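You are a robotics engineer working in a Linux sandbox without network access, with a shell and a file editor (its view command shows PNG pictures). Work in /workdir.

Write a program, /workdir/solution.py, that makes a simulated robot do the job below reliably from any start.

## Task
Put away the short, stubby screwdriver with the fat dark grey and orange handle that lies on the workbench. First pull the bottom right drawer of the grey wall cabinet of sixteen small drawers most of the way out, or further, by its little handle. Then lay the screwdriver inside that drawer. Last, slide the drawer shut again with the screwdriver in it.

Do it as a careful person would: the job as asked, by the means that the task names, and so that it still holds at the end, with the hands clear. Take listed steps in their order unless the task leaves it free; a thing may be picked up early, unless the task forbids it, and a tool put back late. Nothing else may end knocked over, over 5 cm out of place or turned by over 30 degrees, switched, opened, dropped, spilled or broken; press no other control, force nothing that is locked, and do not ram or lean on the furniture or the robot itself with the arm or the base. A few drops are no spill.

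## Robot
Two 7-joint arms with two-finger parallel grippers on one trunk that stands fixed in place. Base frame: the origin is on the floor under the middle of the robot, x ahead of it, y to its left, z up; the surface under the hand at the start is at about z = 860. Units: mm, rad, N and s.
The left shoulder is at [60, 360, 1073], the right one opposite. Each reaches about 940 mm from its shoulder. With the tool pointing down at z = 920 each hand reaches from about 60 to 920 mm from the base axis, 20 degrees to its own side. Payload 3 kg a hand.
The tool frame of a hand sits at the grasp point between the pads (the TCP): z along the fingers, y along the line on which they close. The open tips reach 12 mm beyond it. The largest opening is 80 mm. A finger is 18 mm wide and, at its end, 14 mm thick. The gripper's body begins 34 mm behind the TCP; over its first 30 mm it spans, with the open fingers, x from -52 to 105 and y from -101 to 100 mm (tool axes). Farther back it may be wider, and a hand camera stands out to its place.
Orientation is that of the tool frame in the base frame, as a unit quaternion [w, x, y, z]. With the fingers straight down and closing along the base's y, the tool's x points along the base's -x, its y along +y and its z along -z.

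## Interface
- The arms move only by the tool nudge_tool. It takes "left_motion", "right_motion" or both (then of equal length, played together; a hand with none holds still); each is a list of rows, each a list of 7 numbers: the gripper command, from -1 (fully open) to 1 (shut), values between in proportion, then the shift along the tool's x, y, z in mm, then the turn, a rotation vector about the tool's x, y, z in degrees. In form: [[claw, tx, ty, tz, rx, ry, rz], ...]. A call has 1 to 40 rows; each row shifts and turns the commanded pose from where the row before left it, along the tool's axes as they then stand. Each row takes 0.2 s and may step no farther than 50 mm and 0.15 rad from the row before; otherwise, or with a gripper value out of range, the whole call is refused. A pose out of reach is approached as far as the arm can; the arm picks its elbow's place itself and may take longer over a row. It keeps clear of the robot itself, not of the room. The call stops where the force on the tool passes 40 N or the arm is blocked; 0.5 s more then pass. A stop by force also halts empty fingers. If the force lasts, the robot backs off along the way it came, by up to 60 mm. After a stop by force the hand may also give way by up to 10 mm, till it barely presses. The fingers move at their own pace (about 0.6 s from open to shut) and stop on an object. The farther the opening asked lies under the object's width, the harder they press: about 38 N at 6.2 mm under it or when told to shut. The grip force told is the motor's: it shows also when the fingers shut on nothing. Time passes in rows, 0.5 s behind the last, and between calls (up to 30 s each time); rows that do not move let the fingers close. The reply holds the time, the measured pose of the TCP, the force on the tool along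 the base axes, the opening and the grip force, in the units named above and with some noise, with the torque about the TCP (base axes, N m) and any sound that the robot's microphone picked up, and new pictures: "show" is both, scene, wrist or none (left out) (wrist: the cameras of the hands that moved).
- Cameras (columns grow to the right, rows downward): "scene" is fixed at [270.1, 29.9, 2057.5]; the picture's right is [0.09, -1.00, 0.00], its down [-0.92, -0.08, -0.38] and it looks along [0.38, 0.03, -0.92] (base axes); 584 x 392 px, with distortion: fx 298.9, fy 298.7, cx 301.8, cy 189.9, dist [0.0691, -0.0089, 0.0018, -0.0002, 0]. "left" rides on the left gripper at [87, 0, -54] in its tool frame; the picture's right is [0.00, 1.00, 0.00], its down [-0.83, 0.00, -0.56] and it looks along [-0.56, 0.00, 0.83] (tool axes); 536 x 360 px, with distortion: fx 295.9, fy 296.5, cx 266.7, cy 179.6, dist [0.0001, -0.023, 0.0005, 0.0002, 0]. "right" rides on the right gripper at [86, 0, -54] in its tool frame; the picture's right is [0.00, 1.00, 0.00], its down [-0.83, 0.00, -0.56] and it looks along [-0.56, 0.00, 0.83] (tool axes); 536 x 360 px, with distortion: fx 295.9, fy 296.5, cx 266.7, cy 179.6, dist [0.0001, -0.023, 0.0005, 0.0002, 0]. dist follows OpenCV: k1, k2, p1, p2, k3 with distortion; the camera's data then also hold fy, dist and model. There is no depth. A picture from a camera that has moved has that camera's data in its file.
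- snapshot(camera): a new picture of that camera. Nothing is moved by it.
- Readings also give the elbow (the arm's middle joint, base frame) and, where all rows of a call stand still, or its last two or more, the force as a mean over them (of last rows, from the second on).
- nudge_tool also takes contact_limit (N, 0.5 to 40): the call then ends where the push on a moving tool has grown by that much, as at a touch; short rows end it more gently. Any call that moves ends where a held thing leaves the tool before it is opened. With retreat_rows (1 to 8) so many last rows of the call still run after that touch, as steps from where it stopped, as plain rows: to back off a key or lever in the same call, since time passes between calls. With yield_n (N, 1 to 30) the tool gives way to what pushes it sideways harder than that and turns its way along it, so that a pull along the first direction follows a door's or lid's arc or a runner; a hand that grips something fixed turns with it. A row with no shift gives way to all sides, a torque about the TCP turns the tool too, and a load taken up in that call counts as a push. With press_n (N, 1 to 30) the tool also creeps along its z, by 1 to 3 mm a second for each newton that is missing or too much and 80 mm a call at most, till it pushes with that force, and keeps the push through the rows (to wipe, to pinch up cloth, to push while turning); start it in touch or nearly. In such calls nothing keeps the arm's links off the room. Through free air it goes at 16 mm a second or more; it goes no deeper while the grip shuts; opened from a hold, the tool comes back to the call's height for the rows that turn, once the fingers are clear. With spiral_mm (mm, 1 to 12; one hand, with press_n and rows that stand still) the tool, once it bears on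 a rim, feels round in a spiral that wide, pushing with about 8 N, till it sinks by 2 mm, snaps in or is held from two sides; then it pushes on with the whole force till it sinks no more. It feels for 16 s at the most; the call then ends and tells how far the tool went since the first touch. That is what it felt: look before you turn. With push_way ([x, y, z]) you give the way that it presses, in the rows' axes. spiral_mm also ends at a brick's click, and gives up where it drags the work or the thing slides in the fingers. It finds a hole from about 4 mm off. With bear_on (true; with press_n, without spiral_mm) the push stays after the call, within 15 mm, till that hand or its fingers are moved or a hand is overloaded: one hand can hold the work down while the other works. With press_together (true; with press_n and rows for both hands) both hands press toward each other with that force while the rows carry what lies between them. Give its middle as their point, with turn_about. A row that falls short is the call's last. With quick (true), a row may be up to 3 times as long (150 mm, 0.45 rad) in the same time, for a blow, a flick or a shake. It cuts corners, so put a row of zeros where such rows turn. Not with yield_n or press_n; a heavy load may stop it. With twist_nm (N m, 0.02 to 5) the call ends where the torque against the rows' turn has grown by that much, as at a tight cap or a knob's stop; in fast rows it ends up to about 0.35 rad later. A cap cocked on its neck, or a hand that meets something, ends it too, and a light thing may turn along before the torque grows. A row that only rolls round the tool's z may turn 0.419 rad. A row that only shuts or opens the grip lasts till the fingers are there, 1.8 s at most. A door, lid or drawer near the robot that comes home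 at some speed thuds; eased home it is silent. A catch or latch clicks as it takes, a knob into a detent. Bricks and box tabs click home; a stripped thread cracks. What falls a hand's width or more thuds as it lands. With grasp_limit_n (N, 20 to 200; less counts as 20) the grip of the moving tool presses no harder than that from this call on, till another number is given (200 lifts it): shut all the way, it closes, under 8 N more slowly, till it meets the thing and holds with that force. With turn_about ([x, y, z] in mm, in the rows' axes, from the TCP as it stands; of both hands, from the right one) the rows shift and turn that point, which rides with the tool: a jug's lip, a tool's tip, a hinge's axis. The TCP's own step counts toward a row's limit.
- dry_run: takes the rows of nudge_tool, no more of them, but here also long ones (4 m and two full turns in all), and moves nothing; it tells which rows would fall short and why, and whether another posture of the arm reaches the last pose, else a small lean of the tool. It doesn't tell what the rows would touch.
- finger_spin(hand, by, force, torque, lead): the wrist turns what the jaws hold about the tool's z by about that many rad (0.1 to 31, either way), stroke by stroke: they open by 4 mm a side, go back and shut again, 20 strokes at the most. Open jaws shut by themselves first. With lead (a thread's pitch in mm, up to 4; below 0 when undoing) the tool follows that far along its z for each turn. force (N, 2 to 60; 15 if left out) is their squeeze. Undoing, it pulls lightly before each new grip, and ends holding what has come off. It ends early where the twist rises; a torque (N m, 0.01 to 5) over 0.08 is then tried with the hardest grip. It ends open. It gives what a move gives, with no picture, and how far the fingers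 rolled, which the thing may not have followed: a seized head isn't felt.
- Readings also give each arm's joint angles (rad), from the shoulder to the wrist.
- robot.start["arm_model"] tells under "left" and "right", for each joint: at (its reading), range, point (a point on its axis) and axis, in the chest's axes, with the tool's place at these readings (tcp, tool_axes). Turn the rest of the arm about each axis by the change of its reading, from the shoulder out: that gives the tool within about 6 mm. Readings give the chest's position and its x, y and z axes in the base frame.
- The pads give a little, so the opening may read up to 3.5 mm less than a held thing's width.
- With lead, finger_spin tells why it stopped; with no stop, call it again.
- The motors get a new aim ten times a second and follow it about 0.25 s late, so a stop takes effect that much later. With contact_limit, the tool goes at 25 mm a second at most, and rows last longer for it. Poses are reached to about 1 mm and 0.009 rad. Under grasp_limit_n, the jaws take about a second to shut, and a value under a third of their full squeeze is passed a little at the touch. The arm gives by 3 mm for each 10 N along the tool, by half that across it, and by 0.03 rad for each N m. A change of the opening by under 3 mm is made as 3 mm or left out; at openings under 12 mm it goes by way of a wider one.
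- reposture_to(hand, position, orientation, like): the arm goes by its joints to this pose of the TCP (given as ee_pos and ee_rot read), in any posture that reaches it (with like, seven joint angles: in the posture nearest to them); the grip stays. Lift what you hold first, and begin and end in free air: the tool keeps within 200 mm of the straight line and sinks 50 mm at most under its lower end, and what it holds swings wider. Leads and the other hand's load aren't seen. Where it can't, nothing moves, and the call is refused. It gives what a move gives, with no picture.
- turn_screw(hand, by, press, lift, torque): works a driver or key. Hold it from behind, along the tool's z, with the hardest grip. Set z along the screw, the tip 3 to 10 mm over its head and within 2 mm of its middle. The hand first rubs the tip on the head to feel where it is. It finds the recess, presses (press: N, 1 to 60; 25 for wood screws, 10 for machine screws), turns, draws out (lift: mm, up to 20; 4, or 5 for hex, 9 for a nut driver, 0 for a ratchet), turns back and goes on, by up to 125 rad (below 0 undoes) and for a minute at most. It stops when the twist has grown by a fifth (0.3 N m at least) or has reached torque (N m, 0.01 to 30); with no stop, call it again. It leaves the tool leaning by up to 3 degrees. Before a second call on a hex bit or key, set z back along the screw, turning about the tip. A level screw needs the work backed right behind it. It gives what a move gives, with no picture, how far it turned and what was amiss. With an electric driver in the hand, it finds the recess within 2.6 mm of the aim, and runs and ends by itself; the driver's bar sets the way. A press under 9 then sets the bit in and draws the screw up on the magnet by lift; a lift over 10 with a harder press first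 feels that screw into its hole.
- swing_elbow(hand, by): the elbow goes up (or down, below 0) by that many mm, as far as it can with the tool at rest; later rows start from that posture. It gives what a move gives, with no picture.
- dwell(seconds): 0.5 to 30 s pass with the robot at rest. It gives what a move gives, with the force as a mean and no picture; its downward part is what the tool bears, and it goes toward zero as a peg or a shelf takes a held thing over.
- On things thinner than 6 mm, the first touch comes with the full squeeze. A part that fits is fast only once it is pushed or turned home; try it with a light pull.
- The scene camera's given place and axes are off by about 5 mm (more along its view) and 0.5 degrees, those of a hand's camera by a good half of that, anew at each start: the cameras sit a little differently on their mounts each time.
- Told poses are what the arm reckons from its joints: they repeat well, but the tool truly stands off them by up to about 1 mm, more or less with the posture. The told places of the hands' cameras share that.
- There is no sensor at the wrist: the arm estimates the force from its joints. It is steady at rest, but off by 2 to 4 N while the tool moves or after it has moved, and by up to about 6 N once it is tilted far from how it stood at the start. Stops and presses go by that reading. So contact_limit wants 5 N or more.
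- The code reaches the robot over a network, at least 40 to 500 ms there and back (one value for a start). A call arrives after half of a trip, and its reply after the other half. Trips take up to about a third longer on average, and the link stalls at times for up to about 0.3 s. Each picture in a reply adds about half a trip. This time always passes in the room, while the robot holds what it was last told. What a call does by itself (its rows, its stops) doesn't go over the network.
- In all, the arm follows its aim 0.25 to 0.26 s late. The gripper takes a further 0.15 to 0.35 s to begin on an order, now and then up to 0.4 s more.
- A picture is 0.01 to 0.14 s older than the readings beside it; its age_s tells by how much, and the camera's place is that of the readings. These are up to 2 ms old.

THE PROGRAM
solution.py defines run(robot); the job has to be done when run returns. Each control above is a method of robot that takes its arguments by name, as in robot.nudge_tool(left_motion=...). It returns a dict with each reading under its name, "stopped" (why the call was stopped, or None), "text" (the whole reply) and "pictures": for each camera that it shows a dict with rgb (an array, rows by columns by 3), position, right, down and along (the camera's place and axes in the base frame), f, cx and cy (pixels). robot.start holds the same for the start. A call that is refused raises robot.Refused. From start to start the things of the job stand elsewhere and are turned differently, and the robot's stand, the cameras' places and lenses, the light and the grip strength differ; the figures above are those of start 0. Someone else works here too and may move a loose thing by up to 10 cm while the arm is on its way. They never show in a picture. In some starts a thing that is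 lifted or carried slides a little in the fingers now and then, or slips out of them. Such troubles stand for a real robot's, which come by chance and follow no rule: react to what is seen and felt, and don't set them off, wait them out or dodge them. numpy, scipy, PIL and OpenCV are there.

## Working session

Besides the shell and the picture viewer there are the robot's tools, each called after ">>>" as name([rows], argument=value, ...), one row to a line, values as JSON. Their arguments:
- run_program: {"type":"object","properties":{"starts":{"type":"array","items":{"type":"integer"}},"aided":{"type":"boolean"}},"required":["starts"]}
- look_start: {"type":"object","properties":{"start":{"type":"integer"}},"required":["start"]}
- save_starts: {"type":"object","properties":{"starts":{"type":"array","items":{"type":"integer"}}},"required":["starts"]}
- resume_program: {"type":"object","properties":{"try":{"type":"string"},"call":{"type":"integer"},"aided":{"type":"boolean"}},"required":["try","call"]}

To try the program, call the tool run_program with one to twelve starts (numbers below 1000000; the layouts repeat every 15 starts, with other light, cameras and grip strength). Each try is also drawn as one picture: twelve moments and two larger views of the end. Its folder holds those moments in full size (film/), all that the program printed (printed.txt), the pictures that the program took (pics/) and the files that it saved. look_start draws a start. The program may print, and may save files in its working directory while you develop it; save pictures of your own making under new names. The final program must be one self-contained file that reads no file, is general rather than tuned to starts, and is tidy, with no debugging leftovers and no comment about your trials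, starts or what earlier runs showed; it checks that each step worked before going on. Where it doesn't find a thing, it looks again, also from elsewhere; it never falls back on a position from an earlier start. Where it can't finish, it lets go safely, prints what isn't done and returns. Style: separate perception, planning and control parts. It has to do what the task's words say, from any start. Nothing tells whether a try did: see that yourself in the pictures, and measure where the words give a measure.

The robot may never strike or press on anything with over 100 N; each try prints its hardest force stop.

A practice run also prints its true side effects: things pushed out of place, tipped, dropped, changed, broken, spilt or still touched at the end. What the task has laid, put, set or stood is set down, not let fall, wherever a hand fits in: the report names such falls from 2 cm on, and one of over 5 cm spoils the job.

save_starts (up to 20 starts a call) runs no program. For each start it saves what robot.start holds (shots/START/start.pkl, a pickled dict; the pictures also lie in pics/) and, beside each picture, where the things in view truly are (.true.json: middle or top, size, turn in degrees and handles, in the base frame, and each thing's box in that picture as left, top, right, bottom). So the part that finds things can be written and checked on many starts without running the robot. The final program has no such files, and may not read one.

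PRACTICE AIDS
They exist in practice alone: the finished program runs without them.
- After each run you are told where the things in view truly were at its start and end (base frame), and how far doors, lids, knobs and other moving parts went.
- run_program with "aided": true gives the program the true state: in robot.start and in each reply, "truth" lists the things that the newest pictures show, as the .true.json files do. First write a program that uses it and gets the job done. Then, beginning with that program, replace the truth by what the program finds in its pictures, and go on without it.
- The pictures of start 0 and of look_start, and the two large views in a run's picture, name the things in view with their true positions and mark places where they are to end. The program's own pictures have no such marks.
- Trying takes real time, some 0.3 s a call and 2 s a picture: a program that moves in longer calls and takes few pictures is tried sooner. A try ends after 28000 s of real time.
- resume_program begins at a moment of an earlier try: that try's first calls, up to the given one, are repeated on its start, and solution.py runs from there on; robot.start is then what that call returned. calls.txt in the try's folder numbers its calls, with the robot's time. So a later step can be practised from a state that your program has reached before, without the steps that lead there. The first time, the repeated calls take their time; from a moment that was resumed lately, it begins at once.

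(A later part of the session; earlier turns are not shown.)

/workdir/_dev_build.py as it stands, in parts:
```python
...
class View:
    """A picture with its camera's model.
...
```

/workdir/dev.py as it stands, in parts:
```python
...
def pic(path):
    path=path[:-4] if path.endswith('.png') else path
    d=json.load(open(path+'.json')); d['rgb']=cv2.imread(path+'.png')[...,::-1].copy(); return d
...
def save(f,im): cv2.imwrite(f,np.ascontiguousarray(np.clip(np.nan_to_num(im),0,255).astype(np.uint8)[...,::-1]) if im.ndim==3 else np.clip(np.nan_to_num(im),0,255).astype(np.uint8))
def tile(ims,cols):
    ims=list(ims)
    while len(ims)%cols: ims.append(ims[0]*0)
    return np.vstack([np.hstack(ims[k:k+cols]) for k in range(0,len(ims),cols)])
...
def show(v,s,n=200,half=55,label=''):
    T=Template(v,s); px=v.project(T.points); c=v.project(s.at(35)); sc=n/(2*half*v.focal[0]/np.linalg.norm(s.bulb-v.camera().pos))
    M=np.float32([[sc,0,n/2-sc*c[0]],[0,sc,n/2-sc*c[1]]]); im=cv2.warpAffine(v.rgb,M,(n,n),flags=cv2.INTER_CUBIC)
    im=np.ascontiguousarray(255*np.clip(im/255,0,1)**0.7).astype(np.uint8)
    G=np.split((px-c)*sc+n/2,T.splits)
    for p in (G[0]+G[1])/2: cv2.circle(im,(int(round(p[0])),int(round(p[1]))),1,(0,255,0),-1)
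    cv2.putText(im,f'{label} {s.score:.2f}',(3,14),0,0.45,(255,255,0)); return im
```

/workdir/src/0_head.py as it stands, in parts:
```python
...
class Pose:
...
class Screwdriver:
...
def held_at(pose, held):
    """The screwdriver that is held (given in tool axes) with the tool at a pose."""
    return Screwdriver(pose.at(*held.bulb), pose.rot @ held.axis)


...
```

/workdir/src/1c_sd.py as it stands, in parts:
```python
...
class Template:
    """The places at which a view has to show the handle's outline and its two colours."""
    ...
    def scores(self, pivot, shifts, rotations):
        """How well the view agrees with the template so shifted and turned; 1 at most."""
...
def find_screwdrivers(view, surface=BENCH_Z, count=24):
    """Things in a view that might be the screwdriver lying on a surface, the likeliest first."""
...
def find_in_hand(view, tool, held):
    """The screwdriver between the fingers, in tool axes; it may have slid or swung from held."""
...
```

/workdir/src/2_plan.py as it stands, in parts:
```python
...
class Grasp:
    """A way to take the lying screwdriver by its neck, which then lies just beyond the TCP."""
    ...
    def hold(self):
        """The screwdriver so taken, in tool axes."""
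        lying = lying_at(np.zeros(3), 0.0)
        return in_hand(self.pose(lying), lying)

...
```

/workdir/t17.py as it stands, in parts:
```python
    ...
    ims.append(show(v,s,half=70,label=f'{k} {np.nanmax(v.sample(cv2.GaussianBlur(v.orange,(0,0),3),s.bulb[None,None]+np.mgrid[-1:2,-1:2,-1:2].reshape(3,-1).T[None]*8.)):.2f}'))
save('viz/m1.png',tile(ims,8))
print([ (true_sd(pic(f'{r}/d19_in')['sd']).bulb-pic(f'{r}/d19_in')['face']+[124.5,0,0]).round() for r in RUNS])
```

View /workdir/runs/009_start21/film.png

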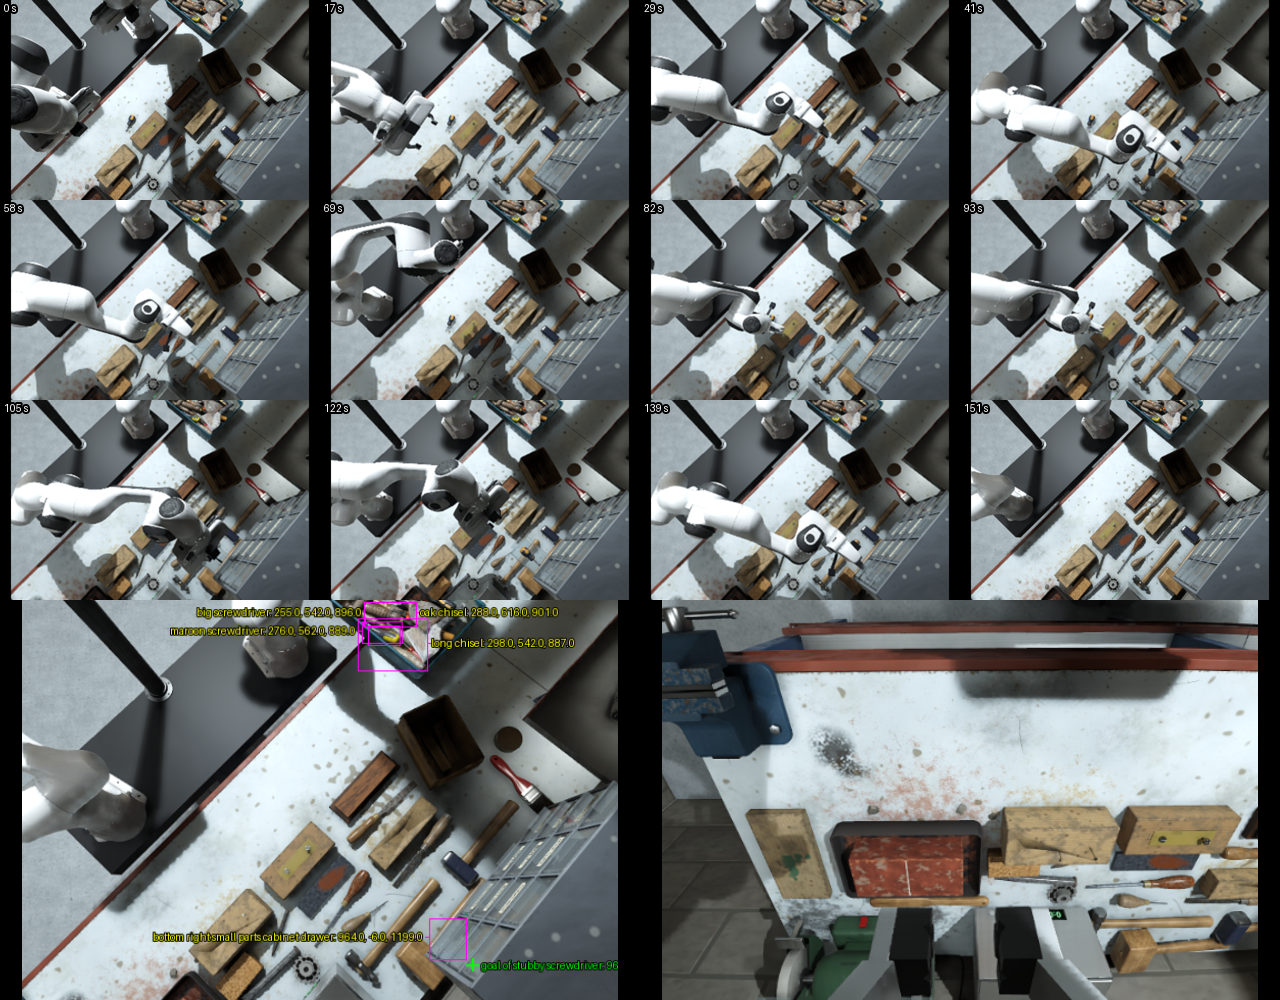

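>>> run_program(starts=[22,23,24,25,26,27,28,29,30,31,32,33])

```text
start 22: the program ran to its end; ended at 167 s after 70 calls; force stops 0; side effects: none; picture: runs/010_start22/film.png
truly, at the start (base frame, mm): bottom right small parts cabinet drawer middle [964.0, 44.0, 1199.0], slid to 0.0 (shut 0.0, open 125.0); stubby screwdriver middle [391.0, -47.0, 872.0], turned -10.0 degrees; bottom right small parts cabinet drawer inside top [966.0, 44.0, 1182.0], turned -90.0 degrees
truly, at the end (base frame, mm): bottom right small parts cabinet drawer middle [964.0, 44.0, 1199.0], slid to -0.0 (shut 0.0, open 125.0); stubby screwdriver middle [962.0, 45.0, 1193.0], turned 0.0 degrees; big screwdriver middle [255.0, 592.0, 896.0], turned -172.0 degrees
truly, parts that move: bottom right small parts cabinet drawer slides from 0 (shut) to 125 (open) mm: 0 at the start, 0 to 124.8 on the way, -0 at the end; right screw turns from -1080 (shut) to 0 (open) degrees: 0 at the start, 0 to 0 on the way, 0 at the end; second third small parts cabinet drawer slides from 0 (shut) to 125 (open) mm: 0 at the start, 0 to 0 on the way, 0 at the end; top third small parts cabinet drawer slides from 0 (shut) to 125 (open) mm: 0 at the start, 0 to 0 on the way, 0 at the end; second second small parts cabinet drawer slides from 0 (shut) to 125 (open) mm: 0 at the start, 0 to 0 on the way, 0 at the end; top second small parts cabinet drawer slides from 0 (shut) to 125 (open) mm: 0 at the start, 0 to 0 on the way, 0 at the end; third third small parts cabinet drawer slides from 0 (shut) to 125 (open) mm: 0 at the start, 0 to 0 on the way, 0 at the end; third second small parts cabinet drawer slides from 0 (shut) to 125 (open) mm: 0 at the start, 0 to 0 on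 the way, 0 at the end
Done: the screwdriver is in the shut drawer.

start 23: the program ran to its end; ended at 153 s after 72 calls; force stops 0; side effects: none; picture: runs/010_start23/film.png
truly, at the start (base frame, mm): bottom right small parts cabinet drawer middle [964.0, 44.0, 1199.0], slid to 0.0 (shut 0.0, open 125.0); stubby screwdriver middle [301.0, -13.0, 872.0], turned -161.0 degrees; bottom right small parts cabinet drawer inside top [966.0, 44.0, 1182.0], turned -90.0 degrees
truly, at the end (base frame, mm): bottom right small parts cabinet drawer middle [964.0, 44.0, 1199.0], slid to -0.0 (shut 0.0, open 125.0); stubby screwdriver middle [957.0, 43.0, 1193.0], turned -1.0 degrees; bottom right small parts cabinet drawer inside top [966.0, 44.0, 1182.0], turned -90.0 degrees; big screwdriver middle [255.0, 592.0, 896.0], turned -172.0 degrees
truly, parts that move: bottom right small parts cabinet drawer slides from 0 (shut) to 125 (open) mm: 0 at the start, 0 to 124.8 on the way, -0 at the end; right screw turns from -1080 (shut) to 0 (open) degrees: 0 at the start, 0 to 0 on the way, 0 at the end; second third small parts cabinet drawer slides from 0 (shut) to 125 (open) mm: 0 at the start, 0 to 0 on the way, 0 at the end; top third small parts cabinet drawer slides from 0 (shut) to 125 (open) mm: 0 at the start, 0 to 0 on the way, 0 at the end; second second small parts cabinet drawer slides from 0 (shut) to 125 (open) mm: 0 at the start, 0 to 0 on the way, 0 at the end; third third small parts cabinet drawer slides from 0 (shut) to 125 (open) mm: 0 at the start, 0 to 0 on the way, 0 at the end; top second small parts cabinet drawer slides from 0 (shut) to 125 (open) mm: 0 at the start, 0 to 0 on the way, 0 at the end; third second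 small parts cabinet drawer slides from 0 (shut) to 125 (open) mm: 0 at the start, 0 to 0 on the way, 0 at the end
Done: the screwdriver is in the shut drawer.

start 24: the program ran to its end; ended at 172 s after 84 calls; force stops 0; side effects: none; picture: runs/010_start24/film.png
truly, at the start (base frame, mm): bottom right small parts cabinet drawer middle [1014.0, 45.0, 1199.0], slid to 0.0 (shut 0.0, open 125.0); stubby screwdriver middle [320.0, -120.0, 872.0], turned -74.0 degrees
truly, at the end (base frame, mm): bottom right small parts cabinet drawer middle [1014.0, 45.0, 1199.0], slid to -0.0 (shut 0.0, open 125.0); stubby screwdriver middle [1011.0, 45.0, 1193.0], turned 0.0 degrees; bottom right small parts cabinet drawer inside top [1016.0, 45.0, 1182.0], turned -90.0 degrees; big screwdriver middle [305.0, 592.0, 896.0], turned -172.0 degrees
truly, parts that move: bottom right small parts cabinet drawer slides from 0 (shut) to 125 (open) mm: 0 at the start, 0 to 124.8 on the way, -0 at the end; right screw turns from -1080 (shut) to 0 (open) degrees: 0 at the start, 0 to 0 on the way, 0 at the end; second third small parts cabinet drawer slides from 0 (shut) to 125 (open) mm: 0 at the start, 0 to 0 on the way, 0 at the end; top third small parts cabinet drawer slides from 0 (shut) to 125 (open) mm: 0 at the start, 0 to 0 on the way, 0 at the end; second second small parts cabinet drawer slides from 0 (shut) to 125 (open) mm: 0 at the start, 0 to 0 on the way, 0 at the end; third third small parts cabinet drawer slides from 0 (shut) to 125 (open) mm: 0 at the start, 0 to 0 on the way, 0 at the end; top second small parts cabinet drawer slides from 0 (shut) to 125 (open) mm: 0 at the start, 0 to 0 on the way, 0 at the end; third second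 small parts cabinet drawer slides from 0 (shut) to 125 (open) mm: 0 at the start, 0 to 0 on the way, 0 at the end
Done: the screwdriver is in the shut drawer.

start 25: the program ran to its end; ended at 138 s after 71 calls; force stops 0; side effects: none; picture: runs/010_start25/film.png
truly, at the start (base frame, mm): bottom right small parts cabinet drawer middle [964.0, 44.0, 1199.0], slid to 0.0 (shut 0.0, open 125.0); stubby screwdriver middle [373.0, -87.0, 872.0], turned 4.0 degrees; bottom right small parts cabinet drawer inside top [966.0, 44.0, 1182.0], turned -90.0 degrees
truly, at the end (base frame, mm): bottom right small parts cabinet drawer middle [964.0, 44.0, 1199.0], slid to -0.0 (shut 0.0, open 125.0); stubby screwdriver middle [959.0, 44.0, 1193.0], turned 1.0 degrees; bottom right small parts cabinet drawer inside top [966.0, 44.0, 1182.0], turned -90.0 degrees; big screwdriver middle [255.0, 592.0, 896.0], turned -172.0 degrees
truly, parts that move: bottom right small parts cabinet drawer slides from 0 (shut) to 125 (open) mm: 0 at the start, 0 to 124.8 on the way, -0 at the end; right screw turns from -1080 (shut) to 0 (open) degrees: 0 at the start, 0 to 0 on the way, 0 at the end; second third small parts cabinet drawer slides from 0 (shut) to 125 (open) mm: 0 at the start, 0 to 0 on the way, 0 at the end; top third small parts cabinet drawer slides from 0 (shut) to 125 (open) mm: 0 at the start, 0 to 0 on the way, 0 at the end; second second small parts cabinet drawer slides from 0 (shut) to 125 (open) mm: 0 at the start, 0 to 0 on the way, 0 at the end; third third small parts cabinet drawer slides from 0 (shut) to 125 (open) mm: 0 at the start, 0 to 0 on the way, 0 at the end; top second small parts cabinet drawer slides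 from 0 (shut) to 125 (open) mm: 0 at the start, 0 to 0 on the way, 0 at the end; third second small parts cabinet drawer slides from 0 (shut) to 125 (open) mm: 0 at the start, 0 to 0 on the way, 0 at the end
Done: the screwdriver is in the shut drawer.

start 26: the program ran to its end; ended at 149 s after 69 calls; force stops 0; side effects: none; picture: runs/010_start26/film.png
truly, at the start (base frame, mm): bottom right small parts cabinet drawer middle [964.0, 45.0, 1199.0], slid to 0.0 (shut 0.0, open 125.0); stubby screwdriver middle [370.0, 134.0, 872.0], turned 20.0 degrees
truly, at the end (base frame, mm): bottom right small parts cabinet drawer middle [964.0, 45.0, 1199.0], slid to -0.0 (shut 0.0, open 125.0); stubby screwdriver middle [956.0, 45.0, 1193.0], turned 0.0 degrees; bottom right small parts cabinet drawer inside top [966.0, 45.0, 1182.0], turned -90.0 degrees; big screwdriver middle [255.0, 592.0, 896.0], turned -172.0 degrees
truly, parts that move: bottom right small parts cabinet drawer slides from 0 (shut) to 125 (open) mm: 0 at the start, 0 to 124.8 on the way, -0 at the end; right screw turns from -1080 (shut) to 0 (open) degrees: 0 at the start, 0 to 0 on the way, 0 at the end; second third small parts cabinet drawer slides from 0 (shut) to 125 (open) mm: 0 at the start, 0 to 0 on the way, 0 at the end; top third small parts cabinet drawer slides from 0 (shut) to 125 (open) mm: 0 at the start, 0 to 0 on the way, 0 at the end; second second small parts cabinet drawer slides from 0 (shut) to 125 (open) mm: 0 at the start, 0 to 0 on the way, 0 at the end; top second small parts cabinet drawer slides from 0 (shut) to 125 (open) mm: 0 at the start, 0 to 0 on the way, 0 at the end; third third small parts cabinet drawer slides from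 0 (shut) to 125 (open) mm: 0 at the start, 0 to 0 on the way, 0 at the end; third second small parts cabinet drawer slides from 0 (shut) to 125 (open) mm: 0 at the start, 0 to 0 on the way, 0 at the end
Done: the screwdriver is in the shut drawer.

start 27: the program ran to its end; ended at 145 s after 73 calls; force stops 0; side effects: none; picture: runs/010_start27/film.png
truly, at the start (base frame, mm): bottom right small parts cabinet drawer middle [964.0, -6.0, 1199.0], slid to 0.0 (shut 0.0, open 125.0); stubby screwdriver middle [337.0, 149.0, 872.0], turned 26.0 degrees; bottom right small parts cabinet drawer inside top [965.0, -6.0, 1182.0], turned -90.0 degrees
truly, at the end (base frame, mm): bottom right small parts cabinet drawer middle [964.0, -6.0, 1199.0], slid to -0.0 (shut 0.0, open 125.0); bottom right small parts cabinet drawer inside top [965.0, -6.0, 1182.0], turned -90.0 degrees; big screwdriver middle [255.0, 542.0, 896.0], turned -172.0 degrees; oak chisel middle [288.0, 616.0, 901.0], turned 21.0 degrees; maroon screwdriver middle [276.0, 562.0, 889.0], turned -172.0 degrees; long chisel middle [298.0, 542.0, 887.0], turned 180.0 degrees
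truly, parts that move: bottom right small parts cabinet drawer slides from 0 (shut) to 125 (open) mm: 0 at the start, 0 to 124.8 on the way, -0 at the end; right screw turns from -1080 (shut) to 0 (open) degrees: 0 at the start, 0 to 0 on the way, 0 at the end; left screw turns from -1080 (shut) to 0 (open) degrees: -1080 at the start, -1080 to -1080 on the way, -1080 at the end; second right small parts cabinet drawer slides from 0 (shut) to 125 (open) mm: 0 at the start, 0 to 0 on the way, 0 at the end; top right small parts cabinet drawer slides from 0 (shut) to 125 (open) mm: 0 at the start, 0 to 0 on the way, 0 at the end; third right small parts cabinet drawer slides from 0 (shut) to 125 (open) mm: 0 at the start, 0 to 0 on the way, 0 at the end; second third small parts cabinet drawer slides from 0 (shut) to 125 (open) mm: 0 at the start, 0 to 0 on the way, 0 at the end; top third small parts cabinet drawer slides from 0 (shut) to 125 (open) mm: 0 at the start, 0 to 0 on the way, 0 at the end
Done: the screwdriver is in the shut drawer.

start 28: the program ran to its end; ended at 149 s after 70 calls; force stops 0; side effects: none; picture: runs/010_start28/film.png
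truly, at the start (base frame, mm): bottom right small parts cabinet drawer middle [964.0, -56.0, 1199.0], slid to 0.0 (shut 0.0, open 125.0); stubby screwdriver middle [349.0, 60.0, 872.0], turned 43.0 degrees; bottom right small parts cabinet drawer inside top [965.0, -56.0, 1182.0], turned -90.0 degrees
truly, at the end (base frame, mm): bottom right small parts cabinet drawer middle [964.0, -56.0, 1199.0], slid to -0.0 (shut 0.0, open 125.0); bottom right small parts cabinet drawer inside top [965.0, -56.0, 1182.0], turned -90.0 degrees; big screwdriver middle [255.0, 492.0, 896.0], turned -172.0 degrees; oak chisel middle [288.0, 566.0, 901.0], turned 21.0 degrees; orange pliers middle [312.0, 594.0, 899.0], turned -155.0 degrees; orange pliers handle middle [294.0, 594.0, 898.0], turned to 0.0 degrees (shut 0.0, open 28.0); maroon screwdriver middle [276.0, 512.0, 889.0], turned -172.0 degrees; rusty bolster middle [312.0, 626.0, 906.0], turned 178.0 degrees; ash tool handle middle [165.0, 583.0, 890.0], turned -81.0 degrees; split chisel handle middle [215.0, 521.0, 884.0], turned 6.0 degrees; long chisel middle [298.0, 492.0, 887.0], turned 180.0 degrees
truly, parts that move: bottom right small parts cabinet drawer slides from 0 (shut) to 125 (open) mm: 0 at the start, 0 to 124.8 on the way, -0 at the end; right screw turns from -1080 (shut) to 0 (open) degrees: 0 at the start, 0 to 0 on the way, 0 at the end; left screw turns from -1080 (shut) to 0 (open) degrees: -1080 at the start, -1080 to -1080 on the way, -1080 at the end; second right small parts cabinet drawer slides from 0 (shut) to 125 (open) mm: 0 at the start, 0 to 0 on the way, 0 at the end; top right small parts cabinet drawer slides from 0 (shut) to 125 (open) mm: 0 at the start, 0 to 0 on the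 way, 0 at the end; third right small parts cabinet drawer slides from 0 (shut) to 125 (open) mm: 0 at the start, 0 to 0 on the way, 0 at the end; second third small parts cabinet drawer slides from 0 (shut) to 125 (open) mm: 0 at the start, 0 to 0 on the way, 0 at the end; top third small parts cabinet drawer slides from 0 (shut) to 125 (open) mm: 0 at the start, 0 to 0 on the way, 0 at the end
Done: the screwdriver is in the shut drawer.

start 29: the program ran to its end; ended at 381 s after 200 calls; force stops 0; side effects: none; picture: runs/010_start29/film.png
truly, at the start (base frame, mm): bottom right small parts cabinet drawer middle [964.0, -55.0, 1199.0], slid to 0.0 (shut 0.0, open 125.0); stubby screwdriver middle [352.0, -31.0, 872.0], turned -89.0 degrees; bottom right small parts cabinet drawer inside top [966.0, -55.0, 1182.0], turned -90.0 degrees
truly, at the end (base frame, mm): bottom right small parts cabinet drawer middle [964.0, -55.0, 1199.0], slid to -0.0 (shut 0.0, open 125.0); bottom right small parts cabinet drawer inside top [966.0, -55.0, 1182.0], turned -90.0 degrees
truly, parts that move: bottom right small parts cabinet drawer slides from 0 (shut) to 125 (open) mm: 0 at the start, 0 to 124.8 on the way, -0 at the end; right screw turns from -1080 (shut) to 0 (open) degrees: 0 at the start, 0 to 0 on the way, 0 at the end; left screw turns from -1080 (shut) to 0 (open) degrees: -1080 at the start, -1080 to -1080 on the way, -1080 at the end; second right small parts cabinet drawer slides from 0 (shut) to 125 (open) mm: 0 at the start, 0 to 0 on the way, 0 at the end; top right small parts cabinet drawer slides from 0 (shut) to 125 (open) mm: 0 at the start, 0 to 0 on the way, 0 at the end; third right small parts cabinet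 drawer slides from 0 (shut) to 125 (open) mm: 0 at the start, 0 to 0 on the way, 0 at the end; second third small parts cabinet drawer slides from 0 (shut) to 125 (open) mm: 0 at the start, 0 to 0 on the way, 0 at the end; top third small parts cabinet drawer slides from 0 (shut) to 125 (open) mm: 0 at the start, 0 to 0 on the way, 0 at the end
Done: the screwdriver is in the shut drawer.

start 30: the program ran to its end; ended at 152 s after 83 calls; force stops 0; side effects: none; picture: runs/010_start30/film.png
truly, at the start (base frame, mm): bottom right small parts cabinet drawer middle [964.0, -55.0, 1199.0], slid to 0.0 (shut 0.0, open 125.0); stubby screwdriver middle [448.0, 187.0, 872.0], turned -21.0 degrees; bottom right small parts cabinet drawer inside top [966.0, -55.0, 1182.0], turned -90.0 degrees
truly, at the end (base frame, mm): bottom right small parts cabinet drawer middle [964.0, -55.0, 1199.0], slid to -0.0 (shut 0.0, open 125.0); big screwdriver middle [255.0, 492.0, 896.0], turned -172.0 degrees; oak chisel middle [288.0, 566.0, 901.0], turned 21.0 degrees; orange pliers middle [311.0, 594.0, 899.0], turned -155.0 degrees; maroon screwdriver middle [276.0, 512.0, 889.0], turned -172.0 degrees; orange pliers handle middle [294.0, 594.0, 898.0], turned to 0.0 degrees (shut 0.0, open 28.0); rusty bolster middle [312.0, 626.0, 906.0], turned 178.0 degrees; ash tool handle middle [165.0, 583.0, 890.0], turned -81.0 degrees; split chisel handle middle [215.0, 521.0, 884.0], turned 6.0 degrees; long chisel middle [298.0, 492.0, 887.0], turned 180.0 degrees
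truly, parts that move: bottom right small parts cabinet drawer slides from 0 (shut) to 125 (open) mm: 0 at the start, 0 to 124.8 on the way, -0 at the end; right screw turns from -1080 (shut) to 0 (open) degrees: 0 at the start, 0 to 0 on the way, 0 at the end; left screw turns from -1080 (shut) to 0 (open) degrees: -1080 at the start, -1080 to -1080 on the way, -1080 at the end; orange pliers handle turns from 0 (shut) to 28 (open) degrees: 0 at the start, 0 to 0 on the way, 0 at the end; second right small parts cabinet drawer slides from 0 (shut) to 125 (open) mm: 0 at the start, 0 to 0 on the way, 0 at the end; top right small parts cabinet drawer slides from 0 (shut) to 125 (open) mm: 0 at the start, 0 to 0 on the way, 0 at the end; third right small parts cabinet drawer slides from 0 (shut) to 125 (open) mm: 0 at the start, 0 to 0 on the way, 0 at the end; second third small parts cabinet drawer slides from 0 (shut) to 125 (open) mm: 0 at the start, 0 to 0 on the way, 0 at the end
Done: the screwdriver is in the shut drawer.

start 31: the program ran to its end; ended at 170 s after 76 calls; force stops 0; side effects: none; picture: runs/010_start31/film.png
truly, at the start (base frame, mm): bottom right small parts cabinet drawer middle [1014.0, 94.0, 1199.0], slid to 0.0 (shut 0.0, open 125.0); stubby screwdriver middle [437.0, 189.0, 872.0], turned 156.0 degrees; bottom right small parts cabinet drawer inside top [1016.0, 94.0, 1182.0], turned -90.0 degrees
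truly, at the end (base frame, mm): bottom right small parts cabinet drawer middle [1014.0, 94.0, 1199.0], slid to -0.0 (shut 0.0, open 125.0); stubby screwdriver middle [1006.0, 92.0, 1193.0], turned 0.0 degrees; bottom right small parts cabinet drawer inside top [1016.0, 94.0, 1182.0], turned -90.0 degrees
truly, parts that move: bottom right small parts cabinet drawer slides from 0 (shut) to 125 (open) mm: 0 at the start, 0 to 124.8 on the way, -0 at the end; second third small parts cabinet drawer slides from 0 (shut) to 125 (open) mm: 0 at the start, 0 to 0 on the way, 0 at the end; top third small parts cabinet drawer slides from 0 (shut) to 125 (open) mm: 0 at the start, 0 to 0 on the way, 0 at the end; second second small parts cabinet drawer slides from 0 (shut) to 125 (open) mm: 0 at the start, 0 to 0 on the way, 0 at the end; top second small parts cabinet drawer slides from 0 (shut) to 125 (open) mm: 0 at the start, 0 to 0 on the way, 0 at the end; third third small parts cabinet drawer slides from 0 (shut) to 125 (open) mm: 0 at the start, 0 to 0 on the way, 0 at the end; third second small parts cabinet drawer slides from 0 (shut) to 125 (open) mm: 0 at the start, 0 to 0 on the way, 0 at the end; second right small parts cabinet drawer slides from 0 (shut) to 125 (open) mm: 0 at the start, 0 to 0 on the way, 0 at the end
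Done: the screwdriver is in the shut drawer.

start 32: the program ran to its end; ended at 150 s after 70 calls; force stops 0; side effects: none; picture: runs/010_start32/film.png
truly, at the start (base frame, mm): bottom right small parts cabinet drawer middle [964.0, 44.0, 1199.0], slid to 0.0 (shut 0.0, open 125.0); stubby screwdriver middle [303.0, 3.0, 872.0], turned 159.0 degrees; bottom right small parts cabinet drawer inside top [966.0, 44.0, 1182.0], turned -90.0 degrees
truly, at the end (base frame, mm): bottom right small parts cabinet drawer middle [964.0, 44.0, 1199.0], slid to -0.0 (shut 0.0, open 125.0); stubby screwdriver middle [953.0, 44.0, 1193.0], turned 1.0 degrees
truly, parts that move: bottom right small parts cabinet drawer slides from 0 (shut) to 125 (open) mm: 0 at the start, 0 to 124.8 on the way, -0 at the end; right screw turns from -1080 (shut) to 0 (open) degrees: 0 at the start, 0 to 0 on the way, 0 at the end; second third small parts cabinet drawer slides from 0 (shut) to 125 (open) mm: 0 at the start, 0 to 0 on the way, 0 at the end; top third small parts cabinet drawer slides from 0 (shut) to 125 (open) mm: 0 at the start, 0 to 0 on the way, 0 at the end; second second small parts cabinet drawer slides from 0 (shut) to 125 (open) mm: 0 at the start, 0 to 0 on the way, 0 at the end; top second small parts cabinet drawer slides from 0 (shut) to 125 (open) mm: 0 at the start, 0 to 0 on the way, 0 at the end; third third small parts cabinet drawer slides from 0 (shut) to 125 (open) mm: 0 at the start, 0 to 0 on the way, 0 at the end; second right small parts cabinet drawer slides from 0 (shut) to 125 (open) mm: 0 at the start, 0 to 0 on the way, 0 at the end
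Done: the screwdriver is in the shut drawer.

start 33: the program ran to its end; ended at 145 s after 79 calls; force stops 0; side effects: none; picture: runs/010_start33/film.png
truly, at the start (base frame, mm): bottom right small parts cabinet drawer middle [914.0, 95.0, 1199.0], slid to 0.0 (shut 0.0, open 125.0); stubby screwdriver middle [364.0, 255.0, 872.0], turned -15.0 degrees; bottom right small parts cabinet drawer inside top [916.0, 95.0, 1182.0], turned -90.0 degrees
truly, at the end (base frame, mm): bottom right small parts cabinet drawer middle [914.0, 95.0, 1199.0], slid to -0.0 (shut 0.0, open 125.0); stubby screwdriver middle [905.0, 94.0, 1193.0], turned 0.0 degrees; big screwdriver middle [205.0, 642.0, 896.0], turned -172.0 degrees
truly, parts that move: bottom right small parts cabinet drawer slides from 0 (shut) to 125 (open) mm: 0 at the start, 0 to 124.8 on the way, -0 at the end; second third small parts cabinet drawer slides from 0 (shut) to 125 (open) mm: 0 at the start, 0 to 0 on the way, 0 at the end; third third small parts cabinet drawer slides from 0 (shut) to 125 (open) mm: 0 at the start, 0 to 0 on the way, 0 at the end; top third small parts cabinet drawer slides from 0 (shut) to 125 (open) mm: 0 at the start, 0 to 0 on the way, 0 at the end; second second small parts cabinet drawer slides from 0 (shut) to 125 (open) mm: 0 at the start, 0 to 0 on the way, 0 at the end; third second small parts cabinet drawer slides from 0 (shut) to 125 (open) mm: 0 at the start, 0 to 0 on the way, 0 at the end; second right small parts cabinet drawer slides from 0 (shut) to 125 (open) mm: 0 at the start, 0 to 0 on the way, 0 at the end; third right small parts cabinet drawer slides from 0 (shut) to 125 (open) mm: 0 at the start, 0 to 0 on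 the way, 0 at the end
Done: the screwdriver is in the shut drawer.
```

```bash
cd /workdir && cat > brief.sh <<'E'
#!/bin/bash
# notes and failed moves of a run, from the search on
awk '/# search/{p=1} p' $1/log.txt | grep -v "move -> True\|travel -> True\|grasps" | sed -E 's/array//g; s/np.float32//g; s/Screwdriver//; s/ +/ /g; s/stopped in row [0-9]+ \([a-z]+ hand\): //; s/(\.[0-9]{2})[0-9]+/\1/g; s/ err=\[[^]]*\]//' | awk '/picture/{printf "%s ", $3; next} {print}' | cut -c1-${2:-150}
E
chmod +x brief.sh; ./brief.sh runs/010_start29 | head -90
```

```text
 # search [(([351.87, -1.73, 875. ]), -87, (0.94)), (([ 671.64, -400.73, 875. ]), 37, (0.49)), (([624.02, 6.44, 875. ]), -96, (0.36)), (([ 598.64, -13
d07  # sight [(([350.62, -0.58, 875. ]), -89, (0.87))]
d08  # sight [(([350.33, -0.12, 875. ]), -89, (0.86))]
t=79.4 r jaws -> 41.8 at=[351.5 -33.1 951.9] F=[2.0, 0.8, 2.5] w=41.8 
d09  # around [ 0.08 -0.36 0.99] (bulb=([31.37, 0.67, 9.16]), axis=([-1. , 0.03, -0.04]), score=(0.70))
t=89.9 r jaws -> 21.5 at=[351. -33. 877.5] F=[0.4, 0.9, 1.6] w=21.5 
d10  # hold 21.5 (bulb=([32.23, 0.6 , 8.55]), axis=([-1. , -0.01, -0.07]), score=(0.82))
 # delivery 30.0 -3.81
d11  # hold 21.5 (bulb=([38.1 , -1.01, -0.07]), axis=([-0.99, 0.01, 0.14]), score=(0.83))
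 # delivery 30.0 0.40
d12  # hold 21.5 (bulb=([37.38, -1.13, 1.58]), axis=([-1. , 0.02, 0.07]), score=(0.80))
d13  # hold 21.5 (bulb=([34.65, 0.56, 7.29]), axis=([-1. , -0.02, -0.03]), score=(0.83))
 # delivery 30.0 -5.20
d14  # hold 21.5 (bulb=([38.02, -1.37, 0.6 ]), axis=([-0.99, 0.02, 0.13]), score=(0.85))
 # delivery 30.0 -0.23
d15  # hold 21.5 (bulb=([37.15, -0.86, 2.43]), axis=([-1. , 0.02, 0.08]), score=(0.81))
d16  # hold 21.5 (bulb=([33.9 , 0.66, 7.55]), axis=([-1. , -0.02, -0.06]), score=(0.78))
 # delivery 30.0 -5.17
d17  # hold 21.5 (bulb=([37.4 , -0.88, 1.36]), axis=([-0.99, 0.01, 0.1 ]), score=(0.84))
t=154.3 r move -> False at=[351.4 -57.5 877.7] F=[0.4, 0.6, 1.2] w=21.5 the force on the tool changed by as much as was asked; the 
t=155.6 r jaws -> 41.4 at=[351.4 -57.5 877.7] F=[0.2, 0.7, 0.5] w=41.4 
t=167.3 r jaws -> 17.8 at=[ 642.6 -56.8 1213.9] F=[-0.3, 1.5, -1.4] w=17.8 
d18  # orange 0.03
d19  # search [(([351.74, -25.53, 875. ]), -88, (0.95)), (([ 664.53, -397.79, 875. ]), 8, (0.43))]
d20  # sight [(([350.58, -24.37, 875. ]), -90, (0.87))]
d21  # sight [(([350.6 , -23.89, 875. ]), -91, (0.85))]
t=185.2 r jaws -> 41.4 at=[350.5 -56.7 951.9] F=[2.6, 1.6, -1.0] w=41.4 
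d22  # around [ 0.24 -0.49 0.59] (bulb=([32.1 , 0.14, 7.97]), axis=([-1. , 0.03, -0.03]), score=(0.69))
t=195.4 r jaws -> 21.5 at=[350.5 -57. 877.3] F=[1.4, 1.4, 2.5] w=21.5 
d23  # hold 21.5 (bulb=([32.12, -0.01, 8.64]), axis=([-0.99, -0.01, -0.1 ]), score=(0.80))
 # delivery 30.0 -3.66
d24  # hold 21.5 (bulb=([37.75, -1.37, 0.06]), axis=([-0.99, 0.01, 0.12]), score=(0.85))
 # delivery 30.0 0.33
d25  # hold 21.5 (bulb=([36.94, -1.18, 0.34]), axis=([-0.99, 0.01, 0.1 ]), score=(0.82))
d26  # hold 21.5 (bulb=([33.65, 0.07, 7.52]), axis=([-1. , -0.01, -0.04]), score=(0.82))
 # delivery 30.0 -4.94
d27  # hold 21.5 (bulb=([37.28, -1.32, 0.97]), axis=([-0.99, 0.01, 0.11]), score=(0.84))
 # delivery 30.0 -0.30
d28  # hold 21.5 (bulb=([37.12, -1.27, 0.91]), axis=([-0.99, 0.02, 0.12]), score=(0.85))
d29  # hold 21.5 (bulb=([34.07, 0.52, 7.14]), axis=([-1. , -0.03, -0.03]), score=(0.89))
 # delivery 30.0 -4.79
d30  # hold 21.5 (bulb=([37.36, -1.21, 1.06]), axis=([-0.99, 0.02, 0.1 ]), score=(0.84))
t=255.6 r move -> False at=[350.5 -82. 877.3] F=[1.6, -0.4, -0.1] w=21.5 the force on the tool changed by as much as was asked; the 
t=256.9 r jaws -> 41.4 at=[350.5 -82. 877.3] F=[1.5, -0.3, -0.6] w=41.4 
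t=266.8 r jaws -> 17.8 at=[ 643. -57.2 1214.3] F=[-0.2, 1.0, -0.6] w=17.8 
d31  # orange 0.03
d32  # search [(([351.78, -49.74, 875. ]), -90, (0.95)), (([ 672.42, -400.43, 875. ]), 35, (0.44)), (([623.75, 9.47, 875. ]), -86, (0.33)), (([ 597.78
d33  # sight [(([350.88, -49.19, 875. ]), -91, (0.89))]
d34  # sight [(([350.54, -49.42, 875. ]), -91, (0.9))]
t=282.0 r jaws -> 41.4 at=[349.9 -82. 951.9] F=[1.9, 0.3, 0.1] w=41.4 
d35  # around [ 0.3 -0.47 0.39] (bulb=([32.65, -0.06, 7.1 ]), axis=([-1. , -0.02, -0.01]), score=(0.84))
t=292.4 r jaws -> 21.5 at=[350.2 -82.5 877. ] F=[-0.4, 1.3, -0.8] w=21.5 
d36  # hold 21.5 (bulb=([33.14, 0.08, 6.4 ]), axis=([-1. , -0.02, -0.04]), score=(0.87))
 # delivery 30.0 -3.61
d37  # hold 21.5 (bulb=([37.32, -1.51, 0.93]), axis=([-1. , 0.02, 0.1 ]), score=(0.83))
 # delivery 30.0 -0.37
d38  # hold 21.5 (bulb=([37.85, -1.51, 0.5 ]), axis=([-0.99, 0.02, 0.13]), score=(0.82))
d39  # hold 21.5 (bulb=([34.91, 0.36, 7.45]), axis=([-1. , -0.01, -0.06]), score=(0.86))
 # delivery 30.0 -5.58
d40  # hold 21.5 (bulb=([37.56, -1.67, 0.74]), axis=([-0.99, 0.02, 0.12]), score=(0.83))
 # delivery 30.0 -0.15
d41  # hold 21.5 (bulb=([38.44, -1.37, 0.7 ]), axis=([-0.99, 0.02, 0.13]), score=(0.82))
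d42  # hold 21.5 (bulb=([34.42, 0.39, 7.97]), axis=([-1. , -0.01, -0.06]), score=(0.86))
 # delivery 30.0 -5.79
d43  # hold 21.5 (bulb=([34.9 , 0.47, 7.47]), axis=([-1. , -0.01, -0.06]), score=(0.79))
d44  # hold 21.5 (bulb=([34.18, 0.09, 8.57]), axis=([-1. , 0. , -0.07]), score=(0.87))
 # low [ 0.18 -0.36 0.7 ]
t=345.7 r jaws -> 29.6 at=[ 818.5 -57.2 1220.4] F=[-0.4, 1.6, 1.7] w=29.6 
t=357.0 r jaws -> 17.8 at=[ 642.6 -57.2 1213.9] F=[0.1, 1.2, -2.2] w=17.8 
d45  # orange 0.31
t=369.9 r move -> False at=[ 877.5 -56.8 1213.8] F=[-1.3, 2.7, -1.6] w=17.8 the force on the tool changed by as much as was asked; the 
t=371.2 r move -> False at=[ 877.5 -56.7 1213.9] F=[-1.4, 2.7, -1.3] w=17.4 the force on the tool changed by as much as was asked; the 
 # shut 0.19
t=372.1 r jaws -> 17.8 at=[ 877.5 -56.8 1213.9] F=[-1.2, 2.6, -1.2] w=17.8 
d46  # orange 0.31
```

```bash
cd /workdir && for s in 24 30 33; do echo == $s; ./brief.sh runs/010_start$s | grep -v jaws | head -n -5; done
```

```text
== 24
 # search [(([310.32, -90.55, 875. ]), -68, (0.75)), (([703.4, 336.9, 875. ]), -118, (0.42))]
d07  # sight [(([312.41, -90.85, 875. ]), -74, (0.74))]
d08  # sight [(([311.34, -90. , 875. ]), -75, (0.76))]
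d09  # around [-0.21 0.58 0.75] (bulb=([35.3 , 1.24, -2.25]), axis=([-0.97, -0.02, 0.22]), score=(0.62))
d10  # search [(([310.46, -91.44, 875. ]), -69, (0.77)), (([718.08, 348.1 , 875. ]), -139, (0.4))]
d11  # sight [(([312.01, -90.16, 875. ]), -76, (0.74))]
d12  # sight [(([311.29, -90.05, 875. ]), -75, (0.76))]
d13  # around [-0.24 0.51 0.15] (bulb=([33.97, 3.22, 5.8 ]), axis=([-1. , 0.06, -0.03]), score=(0.61))
d14  # hold 21.8 (bulb=([30.45, 0.03, 10.02]), axis=([-0.99, -0.03, -0.11]), score=(0.75))
 # delivery 44.0 -2.23
d15  # hold 21.8 (bulb=([31.56, 0.95, 8.45]), axis=([-0.99, -0.04, -0.13]), score=(0.87))
d16  # hold 21.8 (bulb=([31.61, 1.09, 8.42]), axis=([-0.99, -0.03, -0.13]), score=(0.86))
 # low [0.33 0.17 0.6 ]
== 30
 # search [(([422.4 , 195.52, 875. ]), -22, (0.81)), (([ 663.75, -396.24, 875. ]), 7, (0.52)), (([524.78, -67.8 , 875. ]), -25, (0.31))]
d07  # sight [(([420.44, 197.97, 875. ]), -21, (0.83))]
d08  # sight [(([420.33, 197.45, 875. ]), -22, (0.91))]
d09  # around [ 0.45 -0.29 0.59] (bulb=([31.63, 0.13, 8.48]), axis=([-1. , -0.02, -0.1 ]), score=(0.79))
d10  # hold 21.4 (bulb=([31.5 , -0.42, 10.7 ]), axis=([-0.98, -0.04, -0.18]), score=(0.78))
 # delivery 30.0 -3.90
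d11  # hold 21.4 (bulb=([36.16, -0.66, 3.62]), axis=([-1. , -0.01, 0.03]), score=(0.79))
 # delivery 30.0 -2.47
d12  # hold 21.4 (bulb=([36.95, -0.15, -0.98]), axis=([-0.99, -0.02, 0.13]), score=(0.80))
 # delivery 32.0 1.47
d13  # hold 21.4 (bulb=([36.35, -0.4 , 3.37]), axis=([-1. , -0.01, 0.02]), score=(0.78))
d14  # hold 21.4 (bulb=([35.23, -0.23, 6.4 ]), axis=([-1. , -0.03, -0.03]), score=(0.84))
 # delivery 30.0 -4.69
d15  # hold 21.4 (bulb=([35.42, 0.65, 5.63]), axis=([-1. , -0.04, 0.01]), score=(0.76))
d16  # hold 21.4 (bulb=([33.68, 0.44, 7.9 ]), axis=([-1. , -0.04, -0.03]), score=(0.85))
 # low [-0.38 -0.36 1.6 ]
== 33
 # search [(([335.02, 258.67, 875. ]), -12, (0.88)), (([ 703.99, -384.39, 875. ]), 101, (0.78)), (([ 623.93, -249.8 , 875. ]), 39, (0.53)), (([ 705.84
d07  # sight [(([335.71, 261.13, 875. ]), -15, (0.76))]
d08  # sight [(([335.15, 262.17, 875. ]), -14, (0.78))]
d09  # around [1.23 0.01 0.29] (bulb=([31.59, 0.2 , 8.68]), axis=([-1. , -0.04, -0.04]), score=(0.74))
d10  # hold 21.3 (bulb=([32.31, 0.65, 7.98]), axis=([-1. , -0.01, -0.01]), score=(0.80))
 # delivery 18.0 -3.21
d11  # hold 21.3 (bulb=([31.73, 0.01, 10.26]), axis=([-0.99, -0. , -0.11]), score=(0.83))
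d12  # hold 21.3 (bulb=([37.6 , 1.16, -1.77]), axis=([-0.98, -0.05, 0.17]), score=(0.73))
 # delivery 18.0 5.04
d13  # hold 21.3 (bulb=([31.98, -0.05, 10.06]), axis=([-0.99, -0. , -0.11]), score=(0.82))
 # delivery 18.0 -6.34
d14  # hold 21.3 (bulb=([31.29, 0.55, 11.3 ]), axis=([-0.99, -0.01, -0.14]), score=(0.83))
d15  # hold 21.3 (bulb=([32.65, 0.03, 9.02]), axis=([-1. , -0. , -0.07]), score=(0.73))
 # low [1.01 0.42 1.02]
```

```bash
cd /workdir && cat >> dev.py <<'E'
def rv(run,n):
    d=pic(f'/workdir/runs/{run}/d{n:02d}'); return View(d,np.array(d['mount'])),Pose(np.array(d['tool_pos']),np.array(d['tool_rot']))
E
cat > t20.py <<'E'
from dev import *
ims=[];ims2=[]
for run,n,tilt in (('010_start29',11,-8),('010_start29',13,-8),('010_start30',12,-8),('010_start33',12,-4),('010_start24',9,-12)):
    v,tool=rv(run,n); H=Grasp(tilt).hold(); h=find_in_hand(v,tool,H)
    ims.append(show(v,held_at(tool,Screwdriver(h.bulb,h.axis)),n=300,half=30,label=f'fit {h.score:.2f}'))
    g=held_at(tool,Screwdriver(H.bulb+[1,0,1],H.axis)); g.score=Template(v,g).scores(g.bulb,np.zeros((1,3)),np.zeros((1,3)))[0]
    ims2.append(show(v,g,n=300,half=30,label='nominal'))
v,_=rv('010_start33',6); F=find_screwdrivers(v)
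ims3=[show(v,s,n=300) for s in F if s.bulb[0]>500][:3]
v,_=rv('010_start21'.replace('010','009'),6); ims3+=[show(v,s,n=300) for s in find_screwdrivers(v) if s.bulb[0]>500][:2]
save('viz/m1.png',tile(ims+ims2+ims3,5))
E
python3 t20.py
```

```text
(no output)
```

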